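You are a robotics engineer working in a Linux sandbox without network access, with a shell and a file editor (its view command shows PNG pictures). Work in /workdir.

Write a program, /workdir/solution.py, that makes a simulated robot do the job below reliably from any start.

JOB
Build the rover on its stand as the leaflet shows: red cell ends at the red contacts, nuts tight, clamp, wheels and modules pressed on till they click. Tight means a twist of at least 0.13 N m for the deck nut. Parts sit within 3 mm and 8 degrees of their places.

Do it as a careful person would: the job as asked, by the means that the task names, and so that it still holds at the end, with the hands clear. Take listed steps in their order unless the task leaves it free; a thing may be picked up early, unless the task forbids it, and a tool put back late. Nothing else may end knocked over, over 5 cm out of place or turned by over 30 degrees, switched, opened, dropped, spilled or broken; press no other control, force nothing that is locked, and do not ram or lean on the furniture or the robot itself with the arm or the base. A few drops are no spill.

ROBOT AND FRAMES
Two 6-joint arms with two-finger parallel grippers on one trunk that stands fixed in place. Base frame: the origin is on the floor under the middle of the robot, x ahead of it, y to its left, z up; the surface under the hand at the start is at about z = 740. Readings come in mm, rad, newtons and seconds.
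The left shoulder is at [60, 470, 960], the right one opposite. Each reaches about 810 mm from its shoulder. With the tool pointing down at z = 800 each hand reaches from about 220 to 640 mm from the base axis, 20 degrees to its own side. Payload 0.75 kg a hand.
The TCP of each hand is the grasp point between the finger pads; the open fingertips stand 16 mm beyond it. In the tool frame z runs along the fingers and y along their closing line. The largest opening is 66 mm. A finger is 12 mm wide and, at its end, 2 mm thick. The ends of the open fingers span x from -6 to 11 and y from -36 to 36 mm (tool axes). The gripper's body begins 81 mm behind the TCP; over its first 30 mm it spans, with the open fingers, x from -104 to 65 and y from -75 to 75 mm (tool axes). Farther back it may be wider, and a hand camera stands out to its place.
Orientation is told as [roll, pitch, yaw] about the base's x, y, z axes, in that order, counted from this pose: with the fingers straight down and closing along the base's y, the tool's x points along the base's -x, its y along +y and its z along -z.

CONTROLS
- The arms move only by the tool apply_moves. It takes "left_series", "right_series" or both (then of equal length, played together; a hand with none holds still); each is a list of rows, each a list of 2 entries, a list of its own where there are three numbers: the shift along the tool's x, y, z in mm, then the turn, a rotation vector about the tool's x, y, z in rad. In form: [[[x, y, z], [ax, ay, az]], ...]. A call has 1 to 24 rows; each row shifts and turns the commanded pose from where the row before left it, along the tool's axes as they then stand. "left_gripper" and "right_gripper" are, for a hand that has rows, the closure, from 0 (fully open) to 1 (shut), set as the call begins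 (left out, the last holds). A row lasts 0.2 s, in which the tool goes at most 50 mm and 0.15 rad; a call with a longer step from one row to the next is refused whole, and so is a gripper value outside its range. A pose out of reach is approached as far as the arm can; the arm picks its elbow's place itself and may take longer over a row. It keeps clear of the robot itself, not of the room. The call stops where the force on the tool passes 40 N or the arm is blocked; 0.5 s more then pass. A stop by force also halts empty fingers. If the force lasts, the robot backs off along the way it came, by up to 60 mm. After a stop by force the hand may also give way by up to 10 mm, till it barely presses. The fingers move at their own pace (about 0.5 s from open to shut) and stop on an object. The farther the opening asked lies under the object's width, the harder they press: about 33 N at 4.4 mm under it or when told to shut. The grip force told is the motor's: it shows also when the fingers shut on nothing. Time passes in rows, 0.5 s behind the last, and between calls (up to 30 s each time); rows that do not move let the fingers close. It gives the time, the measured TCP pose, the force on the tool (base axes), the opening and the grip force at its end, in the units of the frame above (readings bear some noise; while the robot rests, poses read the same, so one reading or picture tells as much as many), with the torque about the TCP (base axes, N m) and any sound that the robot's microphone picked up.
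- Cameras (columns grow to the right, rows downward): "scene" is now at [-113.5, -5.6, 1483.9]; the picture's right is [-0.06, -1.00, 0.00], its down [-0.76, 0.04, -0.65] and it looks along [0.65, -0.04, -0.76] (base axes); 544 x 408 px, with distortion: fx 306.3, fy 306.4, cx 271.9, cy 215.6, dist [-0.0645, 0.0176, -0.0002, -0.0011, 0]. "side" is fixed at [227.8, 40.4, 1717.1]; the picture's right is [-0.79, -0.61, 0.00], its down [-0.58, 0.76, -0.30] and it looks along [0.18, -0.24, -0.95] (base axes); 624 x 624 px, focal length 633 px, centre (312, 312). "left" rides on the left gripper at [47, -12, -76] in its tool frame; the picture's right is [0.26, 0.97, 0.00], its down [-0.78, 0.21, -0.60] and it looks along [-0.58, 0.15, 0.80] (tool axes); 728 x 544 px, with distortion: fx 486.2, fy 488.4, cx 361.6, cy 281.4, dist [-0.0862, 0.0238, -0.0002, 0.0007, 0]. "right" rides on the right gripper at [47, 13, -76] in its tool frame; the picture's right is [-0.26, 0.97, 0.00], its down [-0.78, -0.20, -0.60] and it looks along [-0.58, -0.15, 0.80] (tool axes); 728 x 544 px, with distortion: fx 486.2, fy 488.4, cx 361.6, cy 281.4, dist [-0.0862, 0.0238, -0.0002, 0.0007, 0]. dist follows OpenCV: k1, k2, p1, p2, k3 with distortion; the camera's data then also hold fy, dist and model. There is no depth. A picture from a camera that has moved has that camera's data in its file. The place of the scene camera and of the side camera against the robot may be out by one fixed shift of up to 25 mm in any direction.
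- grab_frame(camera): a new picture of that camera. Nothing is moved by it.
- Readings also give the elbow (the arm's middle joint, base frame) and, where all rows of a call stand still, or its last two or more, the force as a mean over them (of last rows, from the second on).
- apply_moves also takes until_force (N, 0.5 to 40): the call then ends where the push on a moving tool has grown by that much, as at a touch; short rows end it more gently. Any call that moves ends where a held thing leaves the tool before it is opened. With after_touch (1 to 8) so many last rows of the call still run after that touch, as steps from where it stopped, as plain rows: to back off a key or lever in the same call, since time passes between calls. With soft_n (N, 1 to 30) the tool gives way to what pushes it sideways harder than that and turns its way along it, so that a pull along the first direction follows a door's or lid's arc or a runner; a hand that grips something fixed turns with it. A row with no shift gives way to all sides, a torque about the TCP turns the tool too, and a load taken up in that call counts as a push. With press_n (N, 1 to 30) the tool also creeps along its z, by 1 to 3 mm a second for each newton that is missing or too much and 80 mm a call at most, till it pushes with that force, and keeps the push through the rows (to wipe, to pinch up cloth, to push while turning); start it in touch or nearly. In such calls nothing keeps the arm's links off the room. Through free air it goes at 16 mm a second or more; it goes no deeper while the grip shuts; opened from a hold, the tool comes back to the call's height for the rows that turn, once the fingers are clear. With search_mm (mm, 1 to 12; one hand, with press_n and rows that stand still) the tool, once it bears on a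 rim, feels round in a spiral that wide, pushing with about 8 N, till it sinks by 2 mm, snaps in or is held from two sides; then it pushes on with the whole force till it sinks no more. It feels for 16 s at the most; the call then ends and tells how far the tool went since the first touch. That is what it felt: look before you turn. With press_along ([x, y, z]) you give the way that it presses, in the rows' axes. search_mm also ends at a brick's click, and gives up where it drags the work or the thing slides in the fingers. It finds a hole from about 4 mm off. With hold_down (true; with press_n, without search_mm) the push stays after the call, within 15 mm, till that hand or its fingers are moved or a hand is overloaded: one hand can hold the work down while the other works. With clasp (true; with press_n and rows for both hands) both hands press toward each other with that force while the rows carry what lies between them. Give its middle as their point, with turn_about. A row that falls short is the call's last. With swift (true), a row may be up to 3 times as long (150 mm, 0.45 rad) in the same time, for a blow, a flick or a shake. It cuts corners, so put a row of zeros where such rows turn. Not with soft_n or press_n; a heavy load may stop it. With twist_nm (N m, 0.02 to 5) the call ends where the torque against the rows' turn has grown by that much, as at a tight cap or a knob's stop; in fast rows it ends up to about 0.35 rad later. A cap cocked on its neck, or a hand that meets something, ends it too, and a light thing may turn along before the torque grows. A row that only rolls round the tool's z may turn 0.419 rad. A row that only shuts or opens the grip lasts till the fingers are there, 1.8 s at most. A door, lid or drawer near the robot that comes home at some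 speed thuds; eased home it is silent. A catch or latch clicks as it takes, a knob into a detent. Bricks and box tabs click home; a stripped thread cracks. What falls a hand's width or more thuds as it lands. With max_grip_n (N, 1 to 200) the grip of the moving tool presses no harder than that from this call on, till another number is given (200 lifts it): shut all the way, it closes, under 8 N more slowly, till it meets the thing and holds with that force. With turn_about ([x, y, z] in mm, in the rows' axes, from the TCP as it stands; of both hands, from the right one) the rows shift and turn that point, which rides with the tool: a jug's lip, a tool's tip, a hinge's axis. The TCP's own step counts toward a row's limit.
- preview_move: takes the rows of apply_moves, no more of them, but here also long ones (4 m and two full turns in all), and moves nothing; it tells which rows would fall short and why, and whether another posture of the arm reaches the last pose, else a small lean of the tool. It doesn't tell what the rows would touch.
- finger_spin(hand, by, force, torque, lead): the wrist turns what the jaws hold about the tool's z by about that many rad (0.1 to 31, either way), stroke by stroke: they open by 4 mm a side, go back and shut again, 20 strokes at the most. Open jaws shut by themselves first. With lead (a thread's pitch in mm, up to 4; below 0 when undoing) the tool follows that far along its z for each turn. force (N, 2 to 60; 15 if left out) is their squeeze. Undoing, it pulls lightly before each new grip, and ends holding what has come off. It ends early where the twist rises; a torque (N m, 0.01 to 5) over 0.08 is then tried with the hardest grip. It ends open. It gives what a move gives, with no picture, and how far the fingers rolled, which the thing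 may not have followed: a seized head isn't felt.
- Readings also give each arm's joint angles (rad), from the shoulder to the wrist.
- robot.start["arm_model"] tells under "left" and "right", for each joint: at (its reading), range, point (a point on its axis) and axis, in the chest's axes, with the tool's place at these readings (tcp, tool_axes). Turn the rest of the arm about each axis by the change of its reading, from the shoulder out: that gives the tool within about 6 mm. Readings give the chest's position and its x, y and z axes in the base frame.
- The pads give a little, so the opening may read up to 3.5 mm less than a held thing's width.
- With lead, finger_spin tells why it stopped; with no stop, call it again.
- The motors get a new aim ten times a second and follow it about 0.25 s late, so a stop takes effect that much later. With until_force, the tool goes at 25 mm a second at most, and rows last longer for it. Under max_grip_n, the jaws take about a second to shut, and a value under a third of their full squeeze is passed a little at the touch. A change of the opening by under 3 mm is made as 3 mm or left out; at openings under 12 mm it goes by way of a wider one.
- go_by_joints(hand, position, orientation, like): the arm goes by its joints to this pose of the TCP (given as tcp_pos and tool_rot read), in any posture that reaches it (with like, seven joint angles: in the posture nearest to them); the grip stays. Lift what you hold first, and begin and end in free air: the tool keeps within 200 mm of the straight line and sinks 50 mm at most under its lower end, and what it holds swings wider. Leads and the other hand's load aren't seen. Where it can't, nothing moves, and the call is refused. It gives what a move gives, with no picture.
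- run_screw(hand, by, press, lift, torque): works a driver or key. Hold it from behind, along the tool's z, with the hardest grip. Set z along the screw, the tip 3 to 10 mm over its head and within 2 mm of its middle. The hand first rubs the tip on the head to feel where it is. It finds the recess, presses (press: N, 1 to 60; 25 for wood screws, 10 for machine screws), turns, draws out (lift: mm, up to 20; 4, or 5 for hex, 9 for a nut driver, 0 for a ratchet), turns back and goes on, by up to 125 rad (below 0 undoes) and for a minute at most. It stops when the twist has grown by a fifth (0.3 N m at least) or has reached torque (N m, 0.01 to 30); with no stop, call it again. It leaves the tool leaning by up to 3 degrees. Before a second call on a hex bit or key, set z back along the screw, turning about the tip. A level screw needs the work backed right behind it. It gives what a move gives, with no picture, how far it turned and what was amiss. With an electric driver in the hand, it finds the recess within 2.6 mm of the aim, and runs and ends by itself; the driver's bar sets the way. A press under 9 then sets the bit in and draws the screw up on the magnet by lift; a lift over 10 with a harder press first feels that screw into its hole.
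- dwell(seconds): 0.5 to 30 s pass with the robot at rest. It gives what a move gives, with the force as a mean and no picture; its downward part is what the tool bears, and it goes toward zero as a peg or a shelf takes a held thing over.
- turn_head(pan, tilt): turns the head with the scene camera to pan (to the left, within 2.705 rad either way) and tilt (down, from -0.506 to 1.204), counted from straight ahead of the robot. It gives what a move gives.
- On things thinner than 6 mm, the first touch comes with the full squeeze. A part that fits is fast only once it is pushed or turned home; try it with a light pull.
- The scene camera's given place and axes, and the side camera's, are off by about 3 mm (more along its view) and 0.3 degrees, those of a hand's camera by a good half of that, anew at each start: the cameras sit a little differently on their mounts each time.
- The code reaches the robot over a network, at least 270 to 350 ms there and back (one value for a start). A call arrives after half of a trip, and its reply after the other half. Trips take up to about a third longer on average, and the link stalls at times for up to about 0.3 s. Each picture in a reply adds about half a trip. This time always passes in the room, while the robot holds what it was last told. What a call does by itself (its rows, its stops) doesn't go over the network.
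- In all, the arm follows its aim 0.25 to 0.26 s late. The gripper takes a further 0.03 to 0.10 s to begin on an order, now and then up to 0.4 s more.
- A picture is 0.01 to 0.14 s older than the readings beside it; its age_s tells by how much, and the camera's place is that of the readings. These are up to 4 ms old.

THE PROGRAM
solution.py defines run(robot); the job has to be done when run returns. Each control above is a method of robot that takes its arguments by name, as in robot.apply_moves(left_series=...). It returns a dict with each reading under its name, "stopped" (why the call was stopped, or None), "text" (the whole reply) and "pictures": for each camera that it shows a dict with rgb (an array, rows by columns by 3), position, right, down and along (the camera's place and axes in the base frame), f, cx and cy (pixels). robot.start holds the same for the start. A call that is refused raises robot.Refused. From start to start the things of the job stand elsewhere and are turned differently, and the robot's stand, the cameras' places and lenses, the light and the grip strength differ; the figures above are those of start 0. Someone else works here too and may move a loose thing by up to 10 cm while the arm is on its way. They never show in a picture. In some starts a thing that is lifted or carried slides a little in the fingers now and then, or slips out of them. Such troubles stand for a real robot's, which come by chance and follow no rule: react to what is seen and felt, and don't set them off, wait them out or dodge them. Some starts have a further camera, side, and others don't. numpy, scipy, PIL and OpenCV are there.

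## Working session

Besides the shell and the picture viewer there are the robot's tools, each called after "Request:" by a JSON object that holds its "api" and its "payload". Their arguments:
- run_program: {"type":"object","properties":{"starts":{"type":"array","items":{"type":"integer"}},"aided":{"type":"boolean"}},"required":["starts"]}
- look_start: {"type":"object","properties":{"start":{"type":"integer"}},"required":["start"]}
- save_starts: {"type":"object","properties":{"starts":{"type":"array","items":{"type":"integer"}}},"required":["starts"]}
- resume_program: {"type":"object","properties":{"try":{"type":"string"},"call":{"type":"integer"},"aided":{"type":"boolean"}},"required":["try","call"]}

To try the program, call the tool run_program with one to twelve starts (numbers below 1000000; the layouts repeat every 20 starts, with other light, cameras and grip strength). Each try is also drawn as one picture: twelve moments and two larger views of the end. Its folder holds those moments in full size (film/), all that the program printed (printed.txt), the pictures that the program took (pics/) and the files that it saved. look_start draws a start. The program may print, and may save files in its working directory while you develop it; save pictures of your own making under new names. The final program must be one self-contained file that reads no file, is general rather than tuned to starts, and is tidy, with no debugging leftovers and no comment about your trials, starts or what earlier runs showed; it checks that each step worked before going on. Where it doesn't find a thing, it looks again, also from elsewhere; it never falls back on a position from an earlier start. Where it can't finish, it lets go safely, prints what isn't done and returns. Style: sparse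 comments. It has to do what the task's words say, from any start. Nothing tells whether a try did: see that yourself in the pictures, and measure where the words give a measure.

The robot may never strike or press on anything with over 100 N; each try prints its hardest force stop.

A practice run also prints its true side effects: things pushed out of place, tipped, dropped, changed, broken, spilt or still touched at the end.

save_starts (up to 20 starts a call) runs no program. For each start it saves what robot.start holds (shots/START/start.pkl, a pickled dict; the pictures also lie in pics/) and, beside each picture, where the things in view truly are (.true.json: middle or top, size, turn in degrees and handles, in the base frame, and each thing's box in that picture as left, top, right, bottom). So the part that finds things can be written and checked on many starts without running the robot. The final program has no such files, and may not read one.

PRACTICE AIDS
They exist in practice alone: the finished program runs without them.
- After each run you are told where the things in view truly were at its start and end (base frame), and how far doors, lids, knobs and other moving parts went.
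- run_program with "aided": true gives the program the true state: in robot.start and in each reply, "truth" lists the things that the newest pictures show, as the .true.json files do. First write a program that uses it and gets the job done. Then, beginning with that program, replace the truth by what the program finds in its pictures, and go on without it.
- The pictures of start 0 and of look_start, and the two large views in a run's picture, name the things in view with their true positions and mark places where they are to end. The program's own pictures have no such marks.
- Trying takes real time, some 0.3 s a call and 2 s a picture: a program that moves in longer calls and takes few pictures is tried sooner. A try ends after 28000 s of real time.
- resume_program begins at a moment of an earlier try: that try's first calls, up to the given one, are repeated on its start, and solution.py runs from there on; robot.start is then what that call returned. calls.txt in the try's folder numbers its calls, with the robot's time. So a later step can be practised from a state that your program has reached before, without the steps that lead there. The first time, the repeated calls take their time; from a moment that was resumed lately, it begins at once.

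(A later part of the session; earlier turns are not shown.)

```bash
cd /workdir && cat src/i_work.py src/h_bench.py
```

```text
# ---------------------------------------------------------------- handling parts

feel_load_fits = []  # DEV
THREAD, LEAD, TIGHT = 5., .8 / 2 / PI, .13
RESTS = (-28.5, 275., 8.), (*HOLDER, 16.)


class Moved(Trouble):
    """A part is not where it was taken to be."""


class Seat:
    """A part's place on its host (None: the chassis).

    The part comes in against `way`. Its `tip` may first touch `entry` mm before its place, and it is past all rims
    `inside` mm before it. It is pushed with up to `push` N, at a `slant` that keeps the rover from tipping. The
    `mark` is what it goes onto, as seen from the place. A nut stands `proud` by the thread still to be run down.
    """

    def __init__(self, kind, T, entry, tip, push, host=None, mark=None, way=EZ, slant=0 * EZ, inside=None):
        self.kind, self.T, self.entry, self.tip, self.push = kind, T, entry, tip, push
        self.host, self.mark, self.way, self.slant = host, mark, way, slant
        self.clicks, self.inside = push > 20, inside or max(entry - 2.5, .8)
        self.empty()

    def empty(self):
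        self.part, self.done = None, False
        self.proud, self.idle = THREAD * (self.kind is NUT), [0.]


class Handler(Bench):
    """Takes parts up and lays them down."""

    def __init__(self, rig):
        super().__init__(rig)
        self.shunned = []

    def steer(self, hand, tool, point=(0, 0, 10), way=EZ, levers=(15, 15), free=True, force=0 * EZ):
        """One small move toward a tool pose; errors along a way count less. A hand that gives way along it is free."""
        R = hand.base[:3, :3]
        along = np.outer(way @ R, way @ R)
        across = np.eye(3) - along
        weights = block_diag(across + .4 * along, levers[0] * across + levers[1] * along)
        hand.arm.nudge(hand.joints(tool), point, weights,
                       lambda shift: free or R @ shift @ way > 1 and norm(force) < 3, force @ R)

    def glide(self, hand, tool, pace=12., free=True):
        """A straight move at an easy pace."""
        here, before = hand.tool(), hand.arm.q
        parts = np.linspace(0, 1, 2 + int(norm(tool[:3, 3] - here[:3, 3]) / 15))[1:]
        hand.arm.slide([hand.joints(blend(here, tool, f)) for f in parts], pace)
        if free:
            hand.arm.learn(before, True)

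    def opening(self, part, tool, width):
        """A wide opening that still clears the things around."""
        relief = self.relief(part)
        for gap in (16, 12, 9, 7):
            if crowding(relief, tool[None], width, min(width + gap + 1, WIDEST))[0] < 0:
                return min(width + gap, WIDEST)
        return width + 5

    def back_off(self, hand, distance=45.):
        here = hand.tool()
        for lean in (0, .5, 1):
            tool = shifted(here, unit(-here[:3, 2] + lean * EZ) * distance)
            if strain(hand, tool[None])[0] < np.inf:
                return self.glide(hand, tool, 15., False)
        self.glide(hand, here @ pose([0, 0, -15]), free=False)

    def lose(self, part, views=()):
        """Forgets where a part is and looks for it."""
        self.parts.remove(part)
        self.search_near(part.kind, part.T[:3, 3], views)
        raise Moved(f'the {part.kind.name} was not where it should be')

    def approach(self, hand, part, G, width):
        """Brings the hand near a grasp, with two looks on the way. It opens to at least a width."""
        planned = part.T
        self.use(hand)
        if hand.arm.width < WIDEST - 3:
            hand.arm.open_to(WIDEST, 1)
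        for back in (min(part.kind.girth / 4, 14) + 65, 32):
            tool = part.T @ G @ pose([0, 0, -back])
            if back > 40:
                self.go(hand, tool if strain(hand, tool[None])[0] < np.inf else part.T @ G @ pose([0, 0, -40]))
            else:
                if crowding(self.relief(part), tool[None], WIDEST, WIDEST, 1)[0] > -2:
                    hand.arm.open_to(width, 1)
                self.glide(hand, tool, 20.)
            view = self.look(hand)
            if part.seat or part is self.chassis:
                continue
            if not self.review(part, view):
                self.shunned.append(part.T @ G)
                self.back_off(hand)
                self.lose(part, [view])
            distance, turn = part.kind.off(part.T, planned)
            if distance > 6 or turn > .15:
                self.back_off(hand, 25)
                raise Moved(f'the {part.kind.name} lay otherwise')

    def seize(self, hand, part, g, twist=0.):
        """Shuts the fingers on a part. One that lies askew to them by a twist is squared as they close."""
        grasps, arm = grasps_of(part.kind), hand.arm
        G = inv(part.T) @ spun(part.T @ grasps.poses[g], twist, apply(part.T, grasps.middle[g]))
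        width, least = grasps.width[g], gape(grasps.width[g], twist)
        self.approach(hand, part, G, max(least, width + 16))
        tool = part.T @ G
        if crowding(self.relief(part), tool[None], width, width + 4)[0] > 1.5:
            self.shunned.append(tool)
            raise Moved(f'no room round the {part.kind.name}')
        arm.open_to(self.opening(part, tool, least - 5), 1)
        self.glide(hand, tool @ pose([0, 0, -13]))
        for back in (8, 3.5, 0, 0, 0):
            if back or norm(change(hand.tool(), tool)[:3]) > .9:
                self.steer(hand, tool @ pose([0, 0, -back]), way=tool[:3, 2])
        note('at grasp', change(hand.tool(), tool), arm.force)
        arm.open_to(0, 4, max_grip_n=200)
        note('width', arm.width, width)
        if not width - 5 < arm.width < width + 2:
            arm.open_to(max(arm.width, width) + 10)
            self.back_off(hand)
            self.shunned.append(tool)
            if part.seat or part is self.chassis:
                raise Moved(f'the {part.kind.name} was not caught')
            self.lose(part)

    def take_up(self, hand, part, g, twist=0.):
        """Grips a part and notes how it sits in the hand, squared and centred by the fingers."""
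        self.seize(hand, part, g, twist)
        middle, closing, width = part.kind.pinches[grasps_of(part.kind).pinch[g]]
        grip = inv(hand.tool()) @ part.T
        R, centre = grip[:3, :3], apply(grip, middle)
        across = EY - R[:, 2] * R[1, 2] if part.kind.round or part.kind is DECK else R @ closing * np.sign(R[1] @ closing)
        R = swing(across, EY) @ R
        hand.load, hand.pinch = part, (centre * [1, 0, 1], width)
        hand.grip = hand.first_grip = pose(centre * [1, 0, 1] - R @ middle, R)

    def pick(self, part, move):
        hand, part.T = move.hand, move.start
        self.take_up(hand, part, move.grasp, move.twist)
        P = apply(part.T, part.kind.shape.points)
        self.glide(hand, shifted(hand.tool(), EZ * max(25, (self.relief().under(P, 3) - P[:, 2]).max() + 10)), 8., False)

    def feel_load(self, hand, view):
        """Finds in a view how the held part sits; it may have slid down between the fingers."""
        part, tool, width = hand.load, hand.tool(), hand.arm.width
        if width < hand.pinch[1] - 6:
            raise Stopped(f'the {part.kind.name} has left the fingers')
        gap = view.project(apply(tool, list(itertools.product((-6, 14), around(0, width / 2), (-6, 20)))))
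        cv2.fillConvexPoly(view.free, cv2.convexHull(gap.astype(np.int32)), 1)
        others = self.finder.fixed + self.bodies(part) + [(jaws(round(width)), tool)]
        A = adjoint(inv(hand.first_grip) @ pose(hand.pinch[0]))
        aside = .9 if len(hand.meetings) < 6 else .45
        tight, loose = spread([.6, aside, .6], [.006, .015, .006]), spread([3, aside, 3], [.012, .12, .012])
        T = tool @ hand.first_grip
        slides = [-d * EZ for d in (0, 5, 10, 15)] + [d * T[:3, 1] for d in (-9, -6, -3, 3, 6, 9) if part.kind is CLAMP]
        firm, *slid = (Fit(part.kind.shape, shifted(T, slide), A @ cov @ A.T, [view], others, worth=60)
                       for slide, cov in [(0 * EZ, tight)] + [(slide, loose) for slide in slides])
        feel_load_fits[:] = [firm, *slid]  # DEV
        slid = max(slid, key=lambda fit: fit.share - 4 / (fit.count + 1))
        note('load', firm.count, '%.2f %.2f' % (firm.share, slid.share), *[np.linalg.solve(A, change(tool @ hand.first_grip, f.T)) * [1, 1, 1, 1e3, 1e3, 1e3] for f in (firm, slid)])
        if slid.share - 4 / (slid.count + 1) > max(1.2 * firm.share + .04, .2):
            firm, hand.first_grip = slid, inv(tool) @ slid.T
        elif firm.count > 50 and firm.share > .35:
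            hand.recentre(apply(inv(tool) @ firm.T @ inv(hand.first_grip), hand.pinch[0])[1])
        hand.grip = inv(hand.tool()) @ firm.T

    def release(self, hand):
        part = hand.load
        part.T, part.views, hand.load = hand.held, [], None
        hand.arm.ease(wait=3, width=self.opening(part, hand.tool(), hand.pinch[1] - 2))
        self.back_off(hand, 40 + part.kind.girth / 4)
        hand.arm.open_to(WIDEST, 1)

    def set_down(self, hand, T):
        """Lays the held part down, to take it anew."""
        part = hand.load
        self.go(hand, shifted(T, 28 * EZ) @ inv(hand.grip), 35.)
        self.feel_load(hand, self.look(hand))
        tool = T @ inv(hand.grip)
        self.glide(hand, shifted(tool, 8 * EZ))
        for height in (4, 1, -1.5):
            self.steer(hand, shifted(tool, height * EZ), free=height > 2)
        hand.arm.ease()
        self.release(hand)
        view = self.look(hand)
        if not self.review(part, view):
            self.lose(part, [view])

    def put_back(self, hand):
        """Lays the held part where it came from or, if that is awkward or off the mat, on a free spot."""
        part, width, relief = hand.load, hand.pinch[1], self.relief()
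        turns = [rz(yaw) @ part.kind.levelled(part.T)[:3, :3] for yaw in np.arange(12) * PI / 6]
        places = [part.T] + [T for spot in parking_spots(relief, part.kind, [hand.shoulder])
                             for T in laid(relief, part.kind, spot, turns)]
        tools = np.array(places) @ inv(hand.grip)
        cost = np.minimum(strain(hand, tools), 50) + np.minimum(strain(hand, pose(28 * EZ) @ tools), 50)
        cost += 3 * np.maximum(crowding(relief, tools, width, width + 5), 0)
        on_mat = relief.under(apply(part.T, part.kind.shape.hull)).min() > -1
        cost[0] -= 6 if on_mat or part.kind in (DECK, WHEEL, CELL) else -6
        self.set_down(hand, places[cost.argmin()])

    def plan(self, part, goal, lift=30 * EZ, without=None):
        return plan_carry(self.hands, self.relief(part, without), part.kind, part.T, goal, lift, self.shunned)

    def park(self, part):
        """Lays a part that is in the way on a free spot of the mat."""
        relief, kind = self.relief(), part.kind
        turns = [rz(yaw) @ kind.levelled(part.T)[:3, :3] for yaw in (0, .8, -.8, 1.6)]
        for spot in parking_spots(relief, kind, [part.T[:3, 3]]):
            for T in laid(relief, kind, spot, turns)[:1]:
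                if move := self.plan(part, T):
                    self.pick(part, move)
                    return self.set_down(move.hand, move.end)
        raise Trouble(f'the {kind.name} is in the way')

    def hold_in_place(self, part, way, hands=None):
        """The hand and the grasp that are best to push a part along a way."""
        grasps = grasps_of(part.kind)
        options = [(hand, *grasps.costs(hand, part.T, self.relief(part), way)) for hand in hands or self.hands]
        hand, costs, poses = min(options, key=lambda o: (o[1] + grasps.cost + grasps.weak).min())
        g = (costs + grasps.cost + grasps.weak).argmin()
        if costs[g] + grasps.weak[g] == np.inf:
            raise Trouble(f'no grasp reaches the {part.kind.name}')
        part.T = poses[g]
        return hand, g

    def haul(self, distance):
        """Pulls the station part of a distance nearer, by the foot of one of the chassis's front studs.

        An arm is strong only along its own reach, so it pulls on a slant. The other arm then makes up for that.
        """
        aside, force, off = -self.active.drift()[1, 3], 0., np.zeros(3)
        way = np.array([-1, .5 if aside < 4 else -.5, 0])
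        length = min(distance, max(distance / 2 + abs(aside), 20))
        hand, g = self.hold_in_place(self.chassis, length * way, [self.hands[int(way[1] < 0)]])
        self.seize(hand, self.chassis, g)
        arm, start = hand.arm, hand.tool()
        with suppress(Stopped):
            while -off[0] < length - 2 and force < 45 and norm(arm.force) < 35 and arm.lag < .1 and arm.width > 1.5:
                self.steer(hand, shifted(start, off + 4 * way), way=-unit(way), free=False, force=-force * EX)
                before, off = off, (hand.tool() - start)[:3, 3] * [1, 1, 0]
                force += np.clip(3.5 - (off - before) @ unit(way), -1, 2.5 if norm(arm.force) < 28 else 1)
                note('  haul', force, (hand.tool() - start)[:3, 3], change(start, hand.tool())[3:], arm.force, arm.width, (arm.command - arm.order_for(arm.q)) * 1e3, arm.torque)
            arm.ease()
        self.leave_station([hand], off)

    def push_back(self):
        """Slides the station toward where it stood; each hand takes one of the mat's emptied rests."""
        goals, widths = [], []
        for hand in self.hands:
            self.find_station(hand)
        for hand, (x, y, width) in zip(self.hands, RESTS):
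            tools = np.array([pose([x, y, 1.8], rz(s * PI / 2) @ DOWN) @ pose([-PAD_X, 0, -16]) for s in BOTH])
            tool, self.active = tools[strain(hand, tools).argmin()], hand
            self.go(hand, shifted(tool, 50 * EZ))
            self.look(hand)
            hand.arm.open_to(width + 18, 1)
            self.glide(hand, shifted(tool, 14 * EZ))
            for height in (7, 2.5, 0):
                self.steer(hand, shifted(tool, height * EZ))
            hand.arm.open_to(0, 4, max_grip_n=200)
            goals.append(apply(hand.drift(), hand.tool()[:3, 3]))
            widths.append(hand.arm.width)

        def lacks():
            return np.array([goal - hand.tool()[:3, 3] for hand, goal in zip(self.hands, goals)]) * [1, 1, 0]
        first, last, forces = lacks(), lacks(), np.full(2, 5.)
        with suppress(Stopped):
            while lacks()[:, 0].max() > 12 and forces.max() < 36:
                if any(abs(hand.arm.width - width) > 2.5 for hand, width in zip(self.hands, widths)):
                    break
                k = lacks()[:, 0].argmax()
                hand, lack = self.hands[k], lacks()[k]
                forces[k] += np.clip(1.5 - .5 * (last[k, 0] - lack[0]), -1, 1.5)
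                last[k] = lack
                lift = np.clip(3 + 2 * (goals[k][2] - hand.tool()[2, 3]), -6, 3)
                hand.arm.ease((forces[k] * unit(lack + 10 * EX) + lift * EZ) @ hand.base[:3, :3])
                note('  push', k, forces, lacks()[:, :2].ravel(), '%.1f' % hand.tool()[2, 3], hand.arm.force, '%.3f %.1f' % (hand.arm.lag, hand.arm.width))
        for hand in self.hands:
            hand.arm.ease()
        self.leave_station(self.hands, (first - lacks()).mean(0))

    def leave_station(self, hands, moved):
        """Takes hands off the station that they have moved, and finds it anew."""
        for hand in self.hands:
            hand.base = shifted(hand.base, -moved)
            hand.unsettle(8.)
        for hand in hands:
            hand.arm.open_to(hand.arm.width + 12)
            self.back_off(hand, 55)
        for hand in sorted(self.hands, key=lambda hand: hand is not self.active):
            self.find_station(hand)
        self.finder.table = hand.drift()
        note('hauled', *[change(ORIGIN, h.drift()) for h in self.hands])


# ---------------------------------------------------------------- looking and moving about

KIT = {DECK: 1, MOTOR: 2, CELL: 2, CONTROLLER: 1, DRIVER: 1, WHEEL: 2, RANGE: 1, CLAMP: 1, SOUNDER: 1, SPACER: 4, NUT: 4}
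FRAME = Shape(box((-300, 185), (-700, 700), (700, 840), DARK)
              + sum([rod((60, 470 * s), (840, 1000), 95, DARK) for s in BOTH], []))


class Bench:
    """The two hands, and the things on the table as far as they have been seen."""

    def __init__(self, rig):
        self.rig, self.parts, self.views, self.active = rig, [], [], None
        self.finder, self.chassis = Finder(), Part(BODY, ORIGIN)
        self.cells = np.array([(x, y, 5.) for x in np.arange(-185, 161, 15) for y in np.arange(-435, 436, 15)])
        self.hands, self.top, self._relief = [], self.chassis, (None, None)

    def bodies(self, *but):
        held = {hand.load: hand.held for hand in self.hands if hand.load}
        return [(p.kind.shape, held.get(p, p.T)) for p in self.parts + [self.chassis] if p not in but]

    def relief(self, *but):
        base = self.hands[0].base
        frame = pose((base[:3, 3] / 8).round() * 8, rz(round(heading(base[:, 0]) / .03) * .03))
        bodies = [(shape, pose((T[:3, 3] * 2).round() / 2, rotation(rotvec(T[:3, :3]).round(2))))
                  for shape, T in self.bodies(*but, *[hand.load for hand in self.hands])]
        behind = [apply(inv(self.finder.table) @ p.T, p.kind.shape.hull)[:, 0].max() - 162
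                  for p in self.parts if abs(p.T[1, 3]) < 250]
        bodies += [(MAT, ORIGIN), (SURROUNDS, self.finder.table @ pose(round(max([0, *behind])) * EX)), (FRAME, frame)]
        key = b''.join(T.tobytes() for _, T in bodies)
        if key != self._relief[0]:
            self._relief = key, Relief(bodies)
        return self._relief[1]

    def begin(self):
        """Clears the head's view, finds the station, lets each hand find it too, and looks for the parts."""
        rig, start = self.rig, self.rig.robot.start
        self.hands = [Hand(arm, start['pictures'][arm.name], pose([-480, 0, -748])) for arm in rig.arms]
        for hand in self.hands:
            hand.arm.resume()
            hand.arm.slide([hand.idle], width=WIDEST)
        for pan, tilt in ((0, .95), (-.3, .8), (.3, .8)):
            rig.call('turn_head', pan=pan, tilt=tilt)
            view = View(rig.picture('scene'))
            view.T = self.hands[0].base @ view.T
            station, score = rough_fit(BENCH, spread([100, 150, 3], [.005, .005, .25]), view)
            if score > .25:
                break
        else:
            raise Trouble('the station is not to be seen')
        for hand in self.hands:
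            hand.base = inv(station) @ hand.base
        self.views = [self.find_station(hand, True) for hand in self.hands]
        seen_from = [hand.seen_at for hand in self.hands]
        self.survey()
        for hand, q in zip(self.hands, seen_from):
            hand.anchor = q, hand.tool(q) @ hand.mount

    def find_station(self, hand, first=False):
        for k in range(5):
            self.turn_to(np.array([-20, hand.side * (70 - 20 * k), 0]), 290 - 15 * k, [hand], rz(2. * k) @ [.1 * k, 0, -1])
            if k == 2:
                hand.unsettle(20.)
            view = self.look(hand, first or k > 1)
            if view.sure:
                return view
        raise Trouble(f'the {hand.arm.name} hand does not find the station')

    def use(self, hand):
        """Sends the other hand out of the way."""
        if self.active not in (None, hand):
            self.rest(self.active)
        self.active = hand

    def rest(self, hand):
        self.go(hand, hand.tool(hand.idle))

    def go(self, hand, tool, pace=45.):
        if hand.arm.astray or hand.arm.played > 100 and not hand.load:
            hand.arm.resume()
        hand.arm.slide(plan_route(hand, self.relief(), tool), pace)
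        if hand.arm.lag > .025:
            hand.arm.play_rows([], 3)
        if hand.arm.astray:
            raise Stopped(f'the {hand.arm.name} arm has not got where it was sent')

    def turn_to(self, point, distance, hands=None, along=-EZ):
        hand, tool = plan_look(hands or self.hands, self.relief(), point, distance, along)
        self.use(hand)
        if hand.arm.width < WIDEST - 3:
            hand.arm.open_to(WIDEST)
        self.go(hand, tool)
        return hand

    def track(self, shape, T, cov, slip, view, others):
        """Fits a thing that mostly stays put but may have slid; tells also whether it has."""
        fit = Fit(shape, T, cov, [view], others)
        if fit.share < .5 and fit.count > 80:
            slid = Fit(shape, T, cov + slip, [view], others)
            if slid.share > max(.33, 1.25 * fit.share):
                return slid, True
        return fit, False

    def look(self, hand, first=False):
        """Takes a picture and finds from it where the hand truly is, and the rover, which has play on its stand."""
        view = hand.view(self.rig.picture(hand.arm.name))
        others = self.bodies() + self.finder.fixed[1:]
        if first:
            T = rough_fit(BENCH, hand.doubt(), view)[0]
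            for _ in range(4):
                fit = Fit(STATION, T, hand.doubt() / 20, [view], others, tries=3000)
                T = fit.T
        else:
            fit, slid = self.track(MAT, ORIGIN, hand.doubt(), sliding(5, 200), view, others)
            for each in self.hands * slid:
                each.unsettle(5.)
        view.sure = fit.share > (.42 if first else .3) and fit.count > 30
        view.fit = [fit]  # DEV
        if view.sure:
            hand.learn(view, fit.T, fit.info)
        if view.sure or not first:
            self.follow_rover(hand, view)
        return view

    def follow_rover(self, hand, view):
        top, doubt, play = self.top, hand.doubt(), sliding(.4, 70)
        A = adjoint(inv(top.T))
        fit, slid = self.track(top.kind.shape, top.T, A @ (doubt + play) @ A.T, sliding(2, 70), view,
                               self.bodies(top) + self.finder.fixed)
        view.fit.append(fit)  # DEV
        view.amiss = fit.count > 150 and fit.share < .1
        if fit.count > 40 and fit.share > .25:
            play, seen, info = sliding(2, 70) if slid else play, fit.T @ inv(top.T), A.T @ fit.info @ A
            error = step(doubt @ np.linalg.solve(doubt + play, change(ORIGIN, seen)))
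            hand.learn(view, error, info @ np.linalg.inv(np.eye(6) + play @ info))
            self.shift_rover(step(change(error, seen)))

    def shift_rover(self, motion):
        for part in [self.chassis] + [p for p in self.parts if p.seat]:
            part.T = motion @ part.T

    def cover(self, views):
        """How well each cell of the table has been seen."""
        seen = np.zeros(len(self.cells))
        for view in views:
            sight_ = self.cells - view.T[:3, 3]
            shown = np.all([view.shows(view.project(self.cells + d)) for d in 14 * np.r_[np.eye(3), -np.eye(3)[:2]]], 0)
            seen += shown * np.clip(2.5 * -unit(sight_)[:, 2] - 1.1, 0, 1) * np.clip((420 - norm(sight_)) / 130, 0, 1)
        return seen

    def scan(self, need, views, most, slant, least=.1):
        """Looks at the table till its cells have been seen as often as needed."""
        near = np.exp(-.5 * (norm(self.cells[:, None] - self.cells) / 55) ** 2)
        aimed = np.zeros(len(self.cells))
        for _ in range(most):
            lack = near @ np.clip(need - self.cover(views), 0, 1) / near.sum(1).max() / (1 + 2 * aimed)
            if lack.max() < least:
                break
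            k = (lack * (1 + 3 * (self.cells[:, 1] * self.active.side > -60) * (lack > least))).argmax()
            aimed += near[k]
            with suppress(Trouble):
                view = self.look(self.turn_to(self.cells[k], 235, along=rz(2.4 * len(views)) @ [slant, 0, -1]))
                views += [view] * bool(view.sure)
        return views

    def missing(self):
        return {kind: n for kind, count in KIT.items() if (n := count - sum(p.kind is kind for p in self.parts))}

    def recognise(self, views, least=.4):
        for view in views:
            self.finder.prepare(view, self.bodies())
        for kind, count in self.missing().items():
            self.parts += self.finder.search(kind, count, views, self.bodies(), least)

    def survey(self, kind=None):
        """Looks over the whole table, and again from elsewhere while parts (of a kind) are missing."""
        views, self.views = self.views, []
        for need, most, slant, least in ((1.1, 18, .2, .45), (2.2, 12, .45, .33), (3.3, 10, .6, .2)):
            self.recognise(self.scan(need, views, most, slant), least)
            if kind not in self.missing() if kind else not self.missing():
                break
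            if kind:
                self.finder.depth = 185

    def search_near(self, kind, place, views=()):
        """Looks for a part that is not where it was."""
        views, near = list(views), norm(self.cells - place * [1, 1, 0])
        for need, most in ((0, 0), (1.2 * (near < 45), 2), (1.5 * (near < 120), 5)):
            self.recognise(self.scan(need, views, most, .45, .02))
            if kind not in self.missing():
                return
        self.survey(kind)

    def review(self, part, view):
        """Corrects a lying part's pose by a new view; False if it isn't there."""
        finder, kind, others = self.finder, part.kind, self.bodies(part)
        finder.prepare(view, others)
        fit = Fit(kind.shape, part.T, spread(1., .025), [view], finder.fixed + others)
        stayed = finder.rate(kind, fit, [view]).merit > finder.FAINT and kind.off(fit.T, part.T)[0] < 2
        views = finder.showing(kind, part.T, part.views, 2) * int(stayed) + [view]
        for earlier in views[:-1]:
            finder.prepare(earlier, others)
        found = [finder.identify(kind, view, part.T[:3, 3], views, others)]
        found.append(finder.rate(kind, finder.settle(kind, part.T, views, others), views))
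        found[-1].weight *= 1.15
        best = max(found, key=lambda p: p.weight)
        note('review', kind.name, stayed, '%.2f' % best.merit, change(part.T, kind.nearest(best.T, part.T)))
        if best.merit < (finder.FAINT if stayed and best is found[-1] else finder.LEAST):
            return False
        T = kind.nearest(best.T, part.T)
        if kind is WHEEL:
            sides = [T, T @ pose(R=rx(PI))]
            T = max(sides, key=lambda T: sum(finder.evidence(v, *skin(kind.shape, T, v.T[:3, 3], 30)[:2]).sum()
                                             for v in views) + 4 * T[:3, 2] @ part.T[:3, 2])
            note('sides', [[round(float(finder.evidence(v, *skin(kind.shape, T, v.T[:3, 3], 30)[:2]).sum())) for v in views] for T in sides], T[:3, 2])
        part.T = Fit(kind.shape, T, world_spread(T, [.25, .25, .1], .003), [view], finder.fixed + others).T
        part.views, part.merit = views, best.merit
        return True
```

```bash
cd /workdir && cat src/d_arm.py; diff -r src_037 src
```

```text
# ---------------------------------------------------------------- arms

UPPER_ARM, CRANK = np.hypot(60, 300), np.arctan2(60, 300)
FOREARM, HAND, WIDEST = 300., 199.7, 66.
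LOW = np.array([-2.4, -1.5, .2, -2.6, .22, -2.95])
HIGH = np.array([2.4, 1.215, 2.6, 2.6, 2.15, 2.95])
STIFFNESS = np.array([250., 280., 220., 65., 75., 65.])
SAG = np.array([0, .0026, .0023, .005, .005, 0])
IDLE_PLAY = np.array([.0025, .001, .0005, .003, .004, .004])
SHIFT_NOISE, TURN_NOISE = .3, .0025
LEVER = np.array([550., 550., 350., 200., 200., 60.])
STILL = [[0., 0., 0.], [0., 0., 0.]]


class Arm:
    """One arm in terms of its own readings.

    Friction lets each joint rest anywhere in a band around its command. The middle and the width of that band
    are learnt while the arm moves, and commands are led ahead by them.
    """

    def __init__(self, rig, side):
        self.rig, self.side, self.name = rig, side, 'left' if side > 0 else 'right'
        self.shoulder = np.array([60., 470. * side, 960.])
        self.signs = np.array([-side, 1, 1, -side, 1, -side])
        self.band = np.repeat([0., 1.], 6)
        self.doubt = np.diag(np.repeat([.003, .2], 6)) ** 2
        self.aim = self.q = self.width = self.torque = self.force = None
        self.lost, self.lean, self.played = True, None, 0

    def links(self, q):
        """Tool pose, and a point and the axis of each joint."""
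        waist = rz(q[0])
        fore = waist @ ry(q[1] + q[2])
        rolled = fore @ rz(q[3])
        R = rolled @ ry(q[4]) @ rz(q[5])
        elbow = self.shoulder + waist @ ry(q[1] + CRANK)[:, 2] * UPPER_ARM
        wrist = elbow + fore[:, 2] * FOREARM
        return (pose(wrist + R[:, 2] * HAND, R), np.array([self.shoulder] * 2 + [elbow] + [wrist] * 3),
                np.array([EZ, waist[:, 1], waist[:, 1], fore[:, 2], rolled[:, 1], R[:, 2]]))

    def tool(self, q):
        return self.links(q)[0]

    def jacobian(self, q, point=None):
        T, points, axes = self.links(q)
        return np.c_[np.cross(axes, (T[:3, 3] if point is None else point) - points), axes].T

    def weight_torque(self, q):
        T, points, axes = self.links(q)
        middles = np.array([points[1:3].mean(0), points[2:4].mean(0), T[:3, 3] - 110 * T[:3, 2]])
        carried = np.array([[0, 0, 0], [1, 1, 1], [0, 1, 1], [0, 0, 1], [0, 0, 1], [0, 0, 0]]) * [7.8, 5.9, 8.8]
        return np.einsum('jm,jmi,ji->j', carried, np.cross(middles - points[:, None], -EZ), axes) / 1000

    def joints(self, T):
        """Joint angles for tool poses, and how far the wrist then is from the shoulder."""
        w = T[..., :3, 3] - T[..., :3, 2] * HAND - self.shoulder
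        far = norm(w)
        bend = np.arccos(np.clip((far ** 2 - UPPER_ARM ** 2 - FOREARM ** 2) / (2 * UPPER_ARM * FOREARM), -1, 1))
        q1 = np.arctan2(w[..., 1], w[..., 0])
        q2 = np.arctan2(norm(w[..., :2]), w[..., 2]) - CRANK - np.arctan2(
            FOREARM * np.sin(bend), UPPER_ARM + FOREARM * np.cos(bend))
        pitch = q2 + bend + CRANK
        out, across = np.stack([np.cos(q1), np.sin(q1), 0 * q1], -1), np.stack([-np.sin(q1), np.cos(q1), 0 * q1], -1)
        c, s = np.cos(pitch)[..., None], np.sin(pitch)[..., None]
        M = np.stack([out * c - EZ * s, across, out * s + EZ * c], -2) @ T[..., :3, :3]
        return np.stack([q1, q2, bend + CRANK, np.arctan2(M[..., 1, 2], M[..., 0, 2]),
                         np.arccos(np.clip(M[..., 2, 2], -1, 1)), np.arctan2(M[..., 2, 1], -M[..., 2, 0])], -1), far

    def read(self, reply):
        def get(key):
            return np.array(reply[self.name + '_' + key], float)
        q = get('joint angles')[[0, 1, 3, 4, 5, 6]] * self.signs
        T, J = self.tool(q), self.jacobian(q)
        told = Rotation.from_euler('xyz', get('tool_rot')).as_matrix() @ DOWN
        miss = np.r_[get('tcp_pos') - T[:3, 3], rotvec(told @ T[:3, :3].T)]
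        trust = J.T / np.repeat([.1, .0007], 3) ** 2
        self.q = q + np.linalg.solve(trust @ J + np.eye(6) / .0006 ** 2, trust @ miss)
        self.force, self.width = get('force'), float(get('gripper_width'))
        self.torque = J.T @ np.r_[self.force / 1000, get('moment')]

    def play(self, q, band=None):
        """How far the joints sag from their commands, and the half widths of their bands."""
        band = self.band if band is None else band
        load = self.weight_torque(q)
        return load * SAG + band[..., :6], (np.abs(load) * .0021 + IDLE_PLAY) * band[..., 6:]

    def order_for(self, q, way=0):
        """The command that brings the joints to q when they move in the given ways (0: keeps them there)."""
        sag, half = self.play(q)
        return q - sag + way * half

    def scatter(self, shift, turn):
        """Covariance of the joints for a scatter of the tool's pose."""
        back = np.linalg.inv(self.jacobian(self.q))
        return back @ spread(shift, turn) @ back.T

    def learn(self, before, turned):
        sag, half = self.play(self.q)
        moved, off = self.q - before, self.q - self.command - sag
        travel = np.abs(moved) @ LEVER
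        self.doubt[:6, :6] += np.diag(IDLE_PLAY + half / 3) ** 2 * min(.06 + travel / 400, .4) ** 2
        self.doubt[:6, :6] += self.scatter(.05, TURN_NOISE * 1.3 * turned)
        self.doubt[6:, 6:] += np.eye(6) * (.01 + min(travel / 4000, .05)) ** 2
        slid = (np.abs(moved) > .0016) & (moved * off < .3 * half * np.abs(moved))
        way = np.where(slid, np.sign(moved), -np.sign(off))
        used = slid | (np.abs(off) > half)
        H = np.c_[np.eye(6), np.diag(-way * half / self.band[6:])][used]
        noise = (self.scatter(SHIFT_NOISE, 0) + np.eye(6) * .0006 ** 2)[used][:, used]
        gain = self.doubt @ H.T @ np.linalg.inv(H @ self.doubt @ H.T + noise)
        self.band += gain @ (off + way * half)[used]
        self.doubt -= gain @ H @ self.doubt
        self.band[6:] = np.clip(self.band[6:], .4, 1.8)

    @property
    def command(self):
        return self.joints(self.aim)[0]

    @property
    def lag(self):
        return np.abs(self.command - self.order_for(self.q)).max()

    @property
    def astray(self):
        return self.lost or self.lag > .06

    def resume(self):
        """Sets the command anew, as it drifts from the sum of the rows; in free air only."""
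        self.band[:6], self.doubt = 0, block_diag(spread(.003, .003), self.doubt[6:, 6:])
        order = self.order_for(self.q)
        self.aim, self.lost, self.played = self.tool(order), False, 0
        self.rig.call('go_by_joints', hand=self.name, position=self.aim[:3, 3].tolist(),
                      orientation=Rotation.from_matrix(self.aim[:3, :3] @ DOWN).as_euler('xyz').tolist(),
                      like=np.insert(order * self.signs, 2, 0).tolist())

    def rows(self, orders, pace):
        """Rows of apply_moves that lead through the given commands, each with the pose commanded at its end."""
        rows, aim, q = [], self.aim, self.command
        for goal in orders:
            goal = np.clip(goal, LOW - .06, HIGH + [.1, .004, .1, .1, .04, .08])
            whole, count = change(aim, self.tool(goal)), 1
            straight = norm(whole[3:]) < 1e-5 and norm(whole[:3]) < 40
            while True:
                poses = [aim @ step(whole * f) if straight else self.tool(q + (goal - q) * f)
                         for f in np.linspace(0, 1, count + 1)]
                steps = np.array([change(a, b) for a, b in zip(poses, poses[1:])])
                over = max(norm(steps[:, :3]).max() / pace, norm(steps[:, 3:]).max() / .145)
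                if over <= 1:
                    break
                count = max(count + 1, int(count * over))
            for T in poses[1:]:
                d = change(aim, T)
                d = np.r_[d[:3].round(1), d[3:].round(3) * (not straight)]
                aim = aim @ step(d)
                rows.append(([d[:3].tolist(), d[3:].tolist()], aim))
            q = goal
        return rows

    def play_rows(self, rows, wait=0, width=None, **options):
        """Plays rows; first, the fingers may be given so many rows to take up a width."""
        self.played += len(rows)
        rows, self.lean = [(STILL, self.aim)] * wait + rows, None
        if width is not None:
            options[self.name + '_gripper'] = float(np.clip(1 - width / WIDEST, 0, 1))
        for first in range(0, len(rows), 24):
            series, aims = zip(*rows[first:first + 24])
            reply = self.rig.call('apply_moves', **{self.name + '_series': list(series)}, **options)
            self.aim = aims[-1]
            if reply['stopped']:
                self.aim, self.lost = self.tool(self.q), True
                raise Stopped(reply['stopped'])

    def send(self, orders, pace=40., **options):
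        self.play_rows(self.rows(orders, pace), **options)

    def slide(self, path, pace=40., **options):
        """Moves the joints along a path, making up for their friction."""
        before = [self.q, *path]
        orders = [self.order_for(b, np.clip((b - a) * 250, -1, 1)) for a, b in zip(before, path)]
        self.send(orders, pace, **options)

    def nudge(self, q, point, weights, free, force):
        """Makes a small move to q. The weights (base axes) tell which errors count at a point of the tool.

        Aims scatter, and more so when they turn. So commands are tried on the friction model first.
        With a force, the command then leans on so that the point pushes with it. The model learns from the move
        if free(shift of the point) tells that nothing was touched.
        """
        rng, before = np.random.default_rng(0), self.q
        J, wanted = self.jacobian(before, apply(self.tool(before), point)), q - before
        sag, half = self.play(before, rng.multivariate_normal(self.band, self.doubt, 24))
        kept = self.aim if self.lean is None else self.tool(self.command - self.lean)
        led = self.tool(self.order_for(before + wanted, np.clip(wanted * 400, -1, 1)))
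        options = []
        for turned, aim in enumerate((shifted(kept, J[:3] @ wanted), led)):
            order = self.joints(aim)[0]
            back = np.linalg.inv(self.jacobian(order))
            noise = rng.normal(size=(24, 6)) * np.repeat([SHIFT_NOISE, TURN_NOISE * 1.4 * turned], 3)
            rest, d = order + sag + (noise - noise.mean(0)) @ back.T, np.zeros(3)
            for width in (2.5, 1.2, .5, .2):
                tries = d + rng.normal(size=(200, 3)) * width * np.linspace(0, 1, 200)[:, None] ** .3
                middle = rest + (tries @ back[:, :3].T)[:, None]
                miss = (np.clip(before, middle - half, middle + half) - before - wanted) @ (weights @ J).T
                cost = (miss ** 2).sum(2).mean(1) + .002 * (tries ** 2).sum(1)
                d = tries[cost.argmin()]
            options.append((cost.min() + .06 * turned, turned, shifted(aim, d)))
        _, turned, aim = min(options, key=lambda o: o[0])
        lean = J[:3].T @ force / 1000 / STIFFNESS
        self.send([self.joints(aim)[0] + lean], 2.5)
        self.lean = lean if lean.any() else None
        if free(J[:3] @ (self.q - before)):
            self.learn(before, turned)

    def ease(self, force=0 * EZ, **options):
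        """Stops pushing, but for a force."""
        self.send([self.order_for(self.q) + self.jacobian(self.q)[:3].T @ force / 1000 / STIFFNESS], 4., **options)

    def open_to(self, width, wait=3, **options):
        self.play_rows([], wait, width, **options)


class Rig:
    """The robot, with the latest readings of both arms and the catches heard to take (1) or to let go (-1)."""

    def __init__(self, robot):
        self.robot, self.catches = robot, []
        self.arms = Arm(self, 1), Arm(self, -1)
        for arm in self.arms:
            arm.read(robot.start)

    def ask(self, control, **arguments):
        try:
            reply = getattr(self.robot, control)(**arguments)
        except self.robot.Refused as why:
            raise Trouble(f'{control} was refused: {why}')
        heard = reply['text'].lower().partition('heard:')[2].partition('\n')[0]
        self.catches += [-1 if sound == 'pop' else 1 for sound in re.findall('snap|click|pop', heard)]
        return reply

    def call(self, control, **arguments):
        reply = self.ask(control, **arguments)
        for arm in self.arms:
            arm.read(reply)
        return reply

    def picture(self, camera):
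        return self.ask('grab_frame', camera=camera)['pictures'][camera]
diff -r src_037/j_build.py src/j_build.py
4a5,12
> PAD = np.array([PAD_X, 0, 13])
> 
> 
> def stray(hand, tool):
>     """How far the finger pads are from where a tool pose puts them."""
>     return apply(hand.tool(), PAD) - apply(tool, PAD)
> 
> 
204,212c212,231
<     def stroke(self, hand, tools, grip, pressed=0):
<         """Turns a nut along the tool poses and goes back; tells the twist that the wrist has felt.
< 
<         Over the first few poses the nut may be pressed down, so that its thread takes.
<         """
<         arm, pad = hand.arm, (PAD_X, 0, 13)
< 
<         def stray(tool):
<             return norm(apply(hand.tool(), pad) - apply(tool, pad))
---
>     def lead_in(self, hand, tools, grip):
>         """Grips a nut whose thread may not have taken, and turns it along tool poses without letting it rise."""
>         hand.arm.ease()
>         hand.arm.open_to(0, 5, max_grip_n=grip)
>         note('  closed', stray(hand, tools[0]))
>         push = 2.
>         for tool in tools[1:] @ pose(stray(hand, tools[0]) @ tools[0][:3, :3] * [1, 0, 1]):
>             for _ in range(3):
>                 self.steer(hand, shifted(tool, -.7 * EZ), PAD, EZ, (10, 25), False, -push * EZ)
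>                 risen = stray(hand, tool)[2]
>                 note('  pressed', stray(hand, tool), '%.1f' % push, hand.arm.force)
>                 if not -1.3 < risen < .7:
>                     push = np.clip(push + risen, 1, 7)
>                 if risen < .7:
>                     break
>         hand.arm.ease()
> 
>     def stroke(self, hand, tools, grip, led=0):
>         """Turns a nut along tool poses, the first ones led, and goes back; tells the twist that the wrist has felt."""
>         arm = hand.arm
214,215c233,236
<             if stray(tools[0]) > 1.1:
<                 self.steer(hand, tools[0], pad)
---
>             if norm(stray(hand, tools[0])) > 1.1:
>                 self.steer(hand, tools[0], PAD)
>         if led:
>             self.lead_in(hand, tools[:1 + led], grip)
217,228c238,240
<         if pressed:
<             arm.open_to(0, 5, max_grip_n=grip)
<         for tool in tools[1:1 + pressed]:
<             self.steer(hand, shifted(tool, -.7 * EZ), pad, EZ, (10, 25), False, -2 * EZ)
<             note('  pressed', apply(hand.tool(), pad) - apply(tool, pad), change(tool, hand.tool())[5], arm.force)
<         arm.slide(path[1 + pressed:], 10., wait=5 * (not pressed), width=0, max_grip_n=grip)
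<         for _ in range(3 * bool(pressed)):
<             if stray(tools[-1]) > 2.2:
<                 note('  strayed', apply(hand.tool(), pad) - apply(tools[-1], pad))
<                 self.steer(hand, tools[-1], pad, free=False)
<         twist, held = arm.torque[5] / tools[0][2, 2], stray(tools[-1]) < 6 and 18.5 < arm.width < 24
<         note('stroke', len(tools) - 1, grip, apply(hand.tool(), pad) - apply(tools[-1], pad), 'twist %.3f w %.1f' % (twist, arm.width), arm.force)
---
>         arm.slide(path[1 + led:], 10., wait=5 * (not led), width=0, max_grip_n=grip)
>         twist, held = arm.torque[5] / tools[0][2, 2], norm(stray(hand, tools[-1])) < 6 and 18.5 < arm.width < 24
>         note('stroke', len(tools) - 1, grip, stray(hand, tools[-1]), 'twist %.3f w %.1f' % (twist, arm.width), arm.force)
248,249c260,261
<             path = [shifted(T, EZ * max(h - 1, 0)) for T, h in zip(placed, heights)]
<             seat.idle.append(self.stroke(hand, path, 8, 7 * (len(seat.idle) < 3)))
---
>             path = np.array([shifted(T, EZ * max(h - 1, 0)) for T, h in zip(placed, heights)])
>             seat.idle.append(self.stroke(hand, path, 8, 20 * (len(seat.idle) < 3)))
288c300
<         self.seats, self.stuck = seats(), False
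---
>         self.seats, self.stuck, self.balked = seats(), False, None
340c352,355
<         """The nearest part that can be brought to a seat, and the plan for it. Clears the way if there is none."""
---
>         """The nearest part that can be brought to a seat, and the plan for it.
> 
>         If there is none, it clears the way or looks again; the next time, it draws the station nearer.
>         """
358c373,380
<         self.lose(spares[0])
---
>         if self.balked is seat and self.may_draw_near():
>             nearer = self.hands[0].shoulder[0] + 50
>             self.draw_near(lambda: nearer - self.hands[0].shoulder[0])
>         else:
>             self.balked = seat
>             self.parts.remove(spares[0])
>             self.search_near(seat.kind, spares[0].T[:3, 3])
>         raise Moved(f'no grasp was found for the {seat.kind.name}')
408,414c430,445
<     def draw_near(self):
<         """Clears the strip before the station and pulls it nearer."""
<         for part in self.parts:
<             P = apply(part.T, part.kind.shape.hull)
<             if P[:, 0].min() < MAT_X[0] + 3 and np.abs(P[:, 1]).min() < MAT_Y + 15:
<                 return self.park(part)
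<         self.haul(self.overreach())
---
>     def may_draw_near(self):
>         """The station is pulled by a bare stud; it has to stay on the table and off the robot."""
>         bare = not any(part.seat for part in self.parts if part.kind is SPACER)
>         return bare and self.offset() < 70 and self.hands[0].shoulder[0] < -335
> 
>     def draw_near(self, lack):
>         """Clears the strip before the station, pulls it nearer by lack(), and looks for the loose parts anew."""
>         def pull():
>             for part in self.parts:
>                 P = apply(part.T, part.kind.shape.hull)
>                 if P[:, 0].min() < MAT_X[0] + 3 and np.abs(P[:, 1]).min() < MAT_Y + 15:
>                     return self.park(part)
>             self.haul(lack())
>         self.persist(pull, lambda: lack() < 10)
>         self.parts = [part for part in self.parts if part.seat]
>         self.survey()
421,427d451
<     def prepare(self):
<         self.begin()
<         if self.overreach():
<             self.persist(self.draw_near, lambda: not self.overreach())
<             self.parts = []
<             self.survey()
< 
430c454,456
<         self.prepare()
---
>         self.begin()
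>         if self.overreach():
>             self.draw_near(self.overreach)
```

```bash
cd /workdir && cat tmp/f2.py; python3 tmp/f2.py 042 -a | head -120; ls runs | tail -15
```

```text
import re,glob,sys,math
nums=lambda s:[float(x) for x in re.findall(r'-?\d+\.\d*',s)]
for d in sorted(sum([glob.glob('/workdir/runs/%s*'%a) for a in sys.argv[1:]],[])):
    k=9;line=''
    for l in open(d+'/out.txt'):
        w=l.split()
        if len(w)<3: continue
        if w[1]=='stroke' and w[2]=='plan':
            tilt=math.acos(min(1,-nums(l)[-1])); line='%s %s %s t%.1f n%s'%(d[-3:],w[0],w[3][0],tilt,w[4]); k=0; P=[]
        elif k<2 and w[1]=='closed': C=nums(l)
        elif k<2 and w[1]=='pressed': P.append(nums(l))
        elif k<2 and w[1]=='stroke':
            v=nums(l)
            if P: line+=' | c%4.1f n%d xy%.1f z%4.1f..%4.1f F%.1f e%4.1f'%(C[2],len(P),max(math.hypot(*p[:2]) for p in P),min(p[2] for p in P),max(p[2] for p in P),max(p[3] for p in P),v[2])
            k+=1; P=[]
            if k==2 and (tilt>.25 or '-a' in sys.argv): print(line)
702 617 r t0.4 n18 | c 0.7 n17 xy1.0 z-0.9..-0.3 F2.0 e-0.1 | c 3.2 n18 xy1.4 z-1.6.. 1.8 F3.8 e 1.6
702 820 r t0.7 n15 | c 0.2 n14 xy1.0 z-0.6.. 0.1 F2.0 e-0.3 | c 0.0 n14 xy0.8 z-0.7..-0.1 F2.0 e-0.4
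702 1038 r t0.0 n52 | c-0.2 n20 xy1.0 z-1.4..-0.3 F2.0 e-1.1 | c 1.2 n20 xy0.4 z-0.4.. 0.3 F2.0 e 0.6
702 1216 r t0.0 n52 | c-2.0 n20 xy1.6 z-4.6..-0.3 F2.0 e-4.9 | c 0.6 n20 xy1.4 z-0.7..-0.1 F2.0 e 0.2
705 574 r t0.5 n21 | c-0.2 n20 xy0.7 z-0.6..-0.0 F2.0 e-0.2 | c 0.8 n20 xy1.3 z-0.9..-0.0 F2.0 e-0.2
705 795 r t0.7 n16 | c-1.9 n15 xy1.0 z-1.1..-0.1 F2.0 e-2.9 | c-4.3 n15 xy1.5 z-1.3..-0.6 F2.0 e-5.7
705 852 r t0.7 n16 | c 1.7 n15 xy1.0 z-2.0..-1.3 F2.0 e 0.1
705 1036 r t0.0 n52 | c-2.2 n20 xy1.2 z-1.6..-0.1 F2.0 e-3.6 | c 0.7 n20 xy0.9 z-1.0.. 0.0 F2.0 e-0.2
705 1214 l t0.0 n52 | c 2.0 n21 xy1.2 z-0.3.. 1.0 F3.0 e 1.7 | c 0.1 n20 xy0.7 z-1.2.. 0.2 F2.0 e-1.0
706 744 r t0.2 n27 | c-0.4 n20 xy1.4 z-5.5..-3.9 F2.0 e-3.2 | c-1.2 n20 xy0.6 z-1.2..-0.2 F2.0 e-2.3
706 947 r t0.5 n18 | c 0.6 n17 xy1.3 z-0.9..-0.2 F2.0 e-0.5 | c 2.9 n17 xy2.1 z-2.0.. 0.4 F2.0 e 0.2
706 1129 r t0.0 n52 | c-1.9 n20 xy0.7 z-1.4..-0.0 F2.0 e-3.7 | c-0.7 n20 xy1.0 z-1.0..-0.2 F2.0 e-1.6
706 1296 r t0.0 n52 | c 0.2 n20 xy0.7 z-0.3.. 0.1 F2.0 e-0.1 | c-0.1 n20 xy0.6 z-0.6..-0.0 F2.0 e-0.7
711 777 r t0.0 n53 | c-1.4 n20 xy2.2 z-4.4..-0.1 F2.0 e-5.0 | c 0.0 n20 xy1.3 z-2.5..-0.1 F2.0 e-2.4
711 983 l t0.0 n53 | c 2.5 n20 xy1.5 z-1.0..-0.6 F2.0 e 1.3 | c 0.3 n20 xy2.2 z-0.6..-0.1 F2.0 e-0.2
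711 1170 r t0.0 n52 | c-1.6 n20 xy0.9 z-0.6..-0.1 F2.0 e-1.9 | c 0.7 n20 xy0.9 z-1.2..-0.3 F2.0 e-0.6
711 1340 l t0.0 n53 | c 0.3 n20 xy1.8 z-0.9..-0.1 F2.0 e-0.7 | c 0.1 n20 xy1.4 z-1.1..-0.2 F2.0 e-0.9
712 561 r t0.3 n28 | c 0.6 n20 xy1.4 z-0.9..-0.0 F2.0 e-0.1 | c-0.8 n20 xy0.8 z-1.1..-0.1 F2.0 e-1.6
712 747 r t0.5 n20 | c 0.0 n19 xy1.2 z-0.7..-0.1 F2.0 e-0.8 | c-3.7 n19 xy1.2 z-0.9..-0.1 F2.0 e-4.6
712 919 r t0.0 n52 | c 0.8 n20 xy1.4 z-0.4.. 0.1 F2.0 e-0.1 | c 0.9 n20 xy1.2 z-0.5..-0.1 F2.0 e 0.5
712 1090 r t0.0 n52 | c-0.3 n20 xy0.7 z-0.5.. 0.0 F2.0 e-0.7 | c 0.8 n20 xy0.5 z-0.4.. 0.1 F2.0 e 0.4
714 617 l t0.6 n17 | c 1.6 n16 xy1.5 z-1.0..-0.1 F2.0 e 1.8 | c-0.6 n16 xy1.2 z-0.4.. 0.1 F2.0 e-0.3
714 822 l t0.3 n21 | c-3.4 n20 xy1.2 z-0.5..-0.2 F2.0 e-4.0 | c-2.9 n20 xy0.9 z-1.0..-0.1 F2.0 e-3.8
714 993 l t0.0 n53 | c-2.1 n20 xy1.2 z-0.7.. 0.1 F2.0 e-2.7 | c-2.0 n20 xy1.4 z-1.1..-0.3 F2.0 e-3.0
714 1173 l t0.0 n52 | c 0.9 n20 xy1.3 z-0.9..-0.1 F2.0 e-0.1 | c-0.7 n20 xy1.0 z-1.1.. 0.0 F2.0 e-1.6
715 512 r t0.0 n52 | c 0.9 n20 xy1.4 z-1.5..-0.0 F2.0 e-0.5 | c-3.5 n20 xy1.4 z-1.7..-0.3 F2.0 e-2.6
715 704 r t0.4 n18 | c-3.1 n17 xy1.1 z-0.7..-0.2 F2.0 e-3.8 | c-3.4 n17 xy1.1 z-1.1..-0.3 F2.0 e-4.4
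715 865 r t0.0 n52 | c 0.1 n20 xy1.3 z-0.6..-0.0 F2.0 e-0.7 | c-1.0 n20 xy1.8 z-0.4.. 0.1 F2.0 e-1.0
715 1035 l t0.0 n52 | c-1.4 n20 xy1.6 z-1.4..-0.1 F2.0 e-2.5 | c-2.9 n20 xy0.8 z-0.7..-0.3 F2.0 e-3.1
716 668 r t0.3 n22 | c-2.0 n20 xy1.2 z-1.5..-0.1 F2.0 e-2.9 | c-1.2 n20 xy1.0 z-1.0..-0.0 F2.0 e-1.6
716 879 l t0.3 n25 | c 1.4 n20 xy2.1 z-1.0..-0.2 F2.0 e 2.1 | c 0.0 n20 xy2.6 z-0.9..-0.1 F2.0 e 2.1
716 1077 r t0.0 n52 | c 1.2 n20 xy1.0 z-0.6..-0.1 F2.0 e 0.5 | c 0.2 n20 xy1.3 z-0.5..-0.1 F2.0 e-0.3
716 1256 l t0.0 n52 | c 0.2 n20 xy1.3 z-0.6..-0.3 F2.0 e-0.2 | c 0.8 n20 xy1.1 z-0.4.. 0.0 F2.0 e 0.7
717 523 r t0.0 n52 | c 1.1 n20 xy1.2 z-0.4..-0.1 F2.0 e 0.8 | c 0.1 n20 xy1.3 z-0.4.. 0.5 F2.0 e-0.2
717 721 r t0.2 n24 | c 4.2 n20 xy1.1 z-3.7..-1.6 F2.0 e 1.2 | c-1.8 n20 xy0.9 z-1.1..-0.4 F2.0 e-1.2
717 907 r t0.0 n52 | c-0.0 n20 xy0.7 z-0.4..-0.1 F2.0 e-0.5 | c-0.0 n20 xy0.8 z-0.5..-0.1 F2.0 e-0.5
717 1078 r t0.0 n52 | c 0.6 n20 xy0.6 z-0.5..-0.1 F2.0 e-0.0 | c 0.3 n20 xy1.1 z-0.5.. 0.0 F2.0 e-0.4
718 780 r t0.6 n18 | c 0.8 n17 xy0.9 z-1.1..-0.1 F2.0 e-0.3 | c 2.8 n17 xy0.5 z-1.6..-0.6 F2.0 e 1.1
718 1014 l t0.5 n18 | c 0.7 n17 xy2.2 z-0.9..-0.1 F2.0 e-0.0 | c-2.7 n17 xy1.7 z-0.7..-0.1 F2.0 e-3.1
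718 1193 r t0.0 n52 | c 2.3 n22 xy1.6 z-0.5.. 0.7 F3.4 e 1.1 | c-2.0 n20 xy1.4 z-1.5..-0.0 F2.0 e-3.1
718 1371 l t0.0 n52 | c-0.8 n20 xy1.5 z-1.0.. 0.0 F2.0 e-1.4 | c 0.9 n20 xy1.1 z-0.3.. 0.2 F2.0 e 0.6
719 521 r t0.4 n19 | c 2.2 n18 xy1.3 z-0.8..-0.2 F2.0 e 1.2 | c 4.3 n18 xy1.9 z-0.7..-0.2 F2.0 e 3.8
719 691 r t0.7 n15 | c-1.9 n14 xy0.9 z-0.4..-0.1 F2.0 e-2.5 | c 0.6 n14 xy1.1 z-0.1.. 0.2 F2.0 e 0.3
719 917 r t0.0 n52 | c-0.7 n20 xy0.9 z-0.1.. 0.1 F2.0 e-0.9 | c 0.6 n20 xy0.4 z-0.5..-0.1 F2.0 e-0.0
719 1103 l t0.0 n52 | c-0.2 n20 xy0.7 z-1.1.. 0.0 F2.0 e-1.3 | c-0.7 n20 xy0.4 z-1.0.. 0.1 F2.0 e-1.7
039_start611
040_start611
041_start611
042_start702
042_start703
042_start705
042_start706
042_start711
042_start712
042_start714
042_start715
042_start716
042_start717
042_start718
042_start719
```

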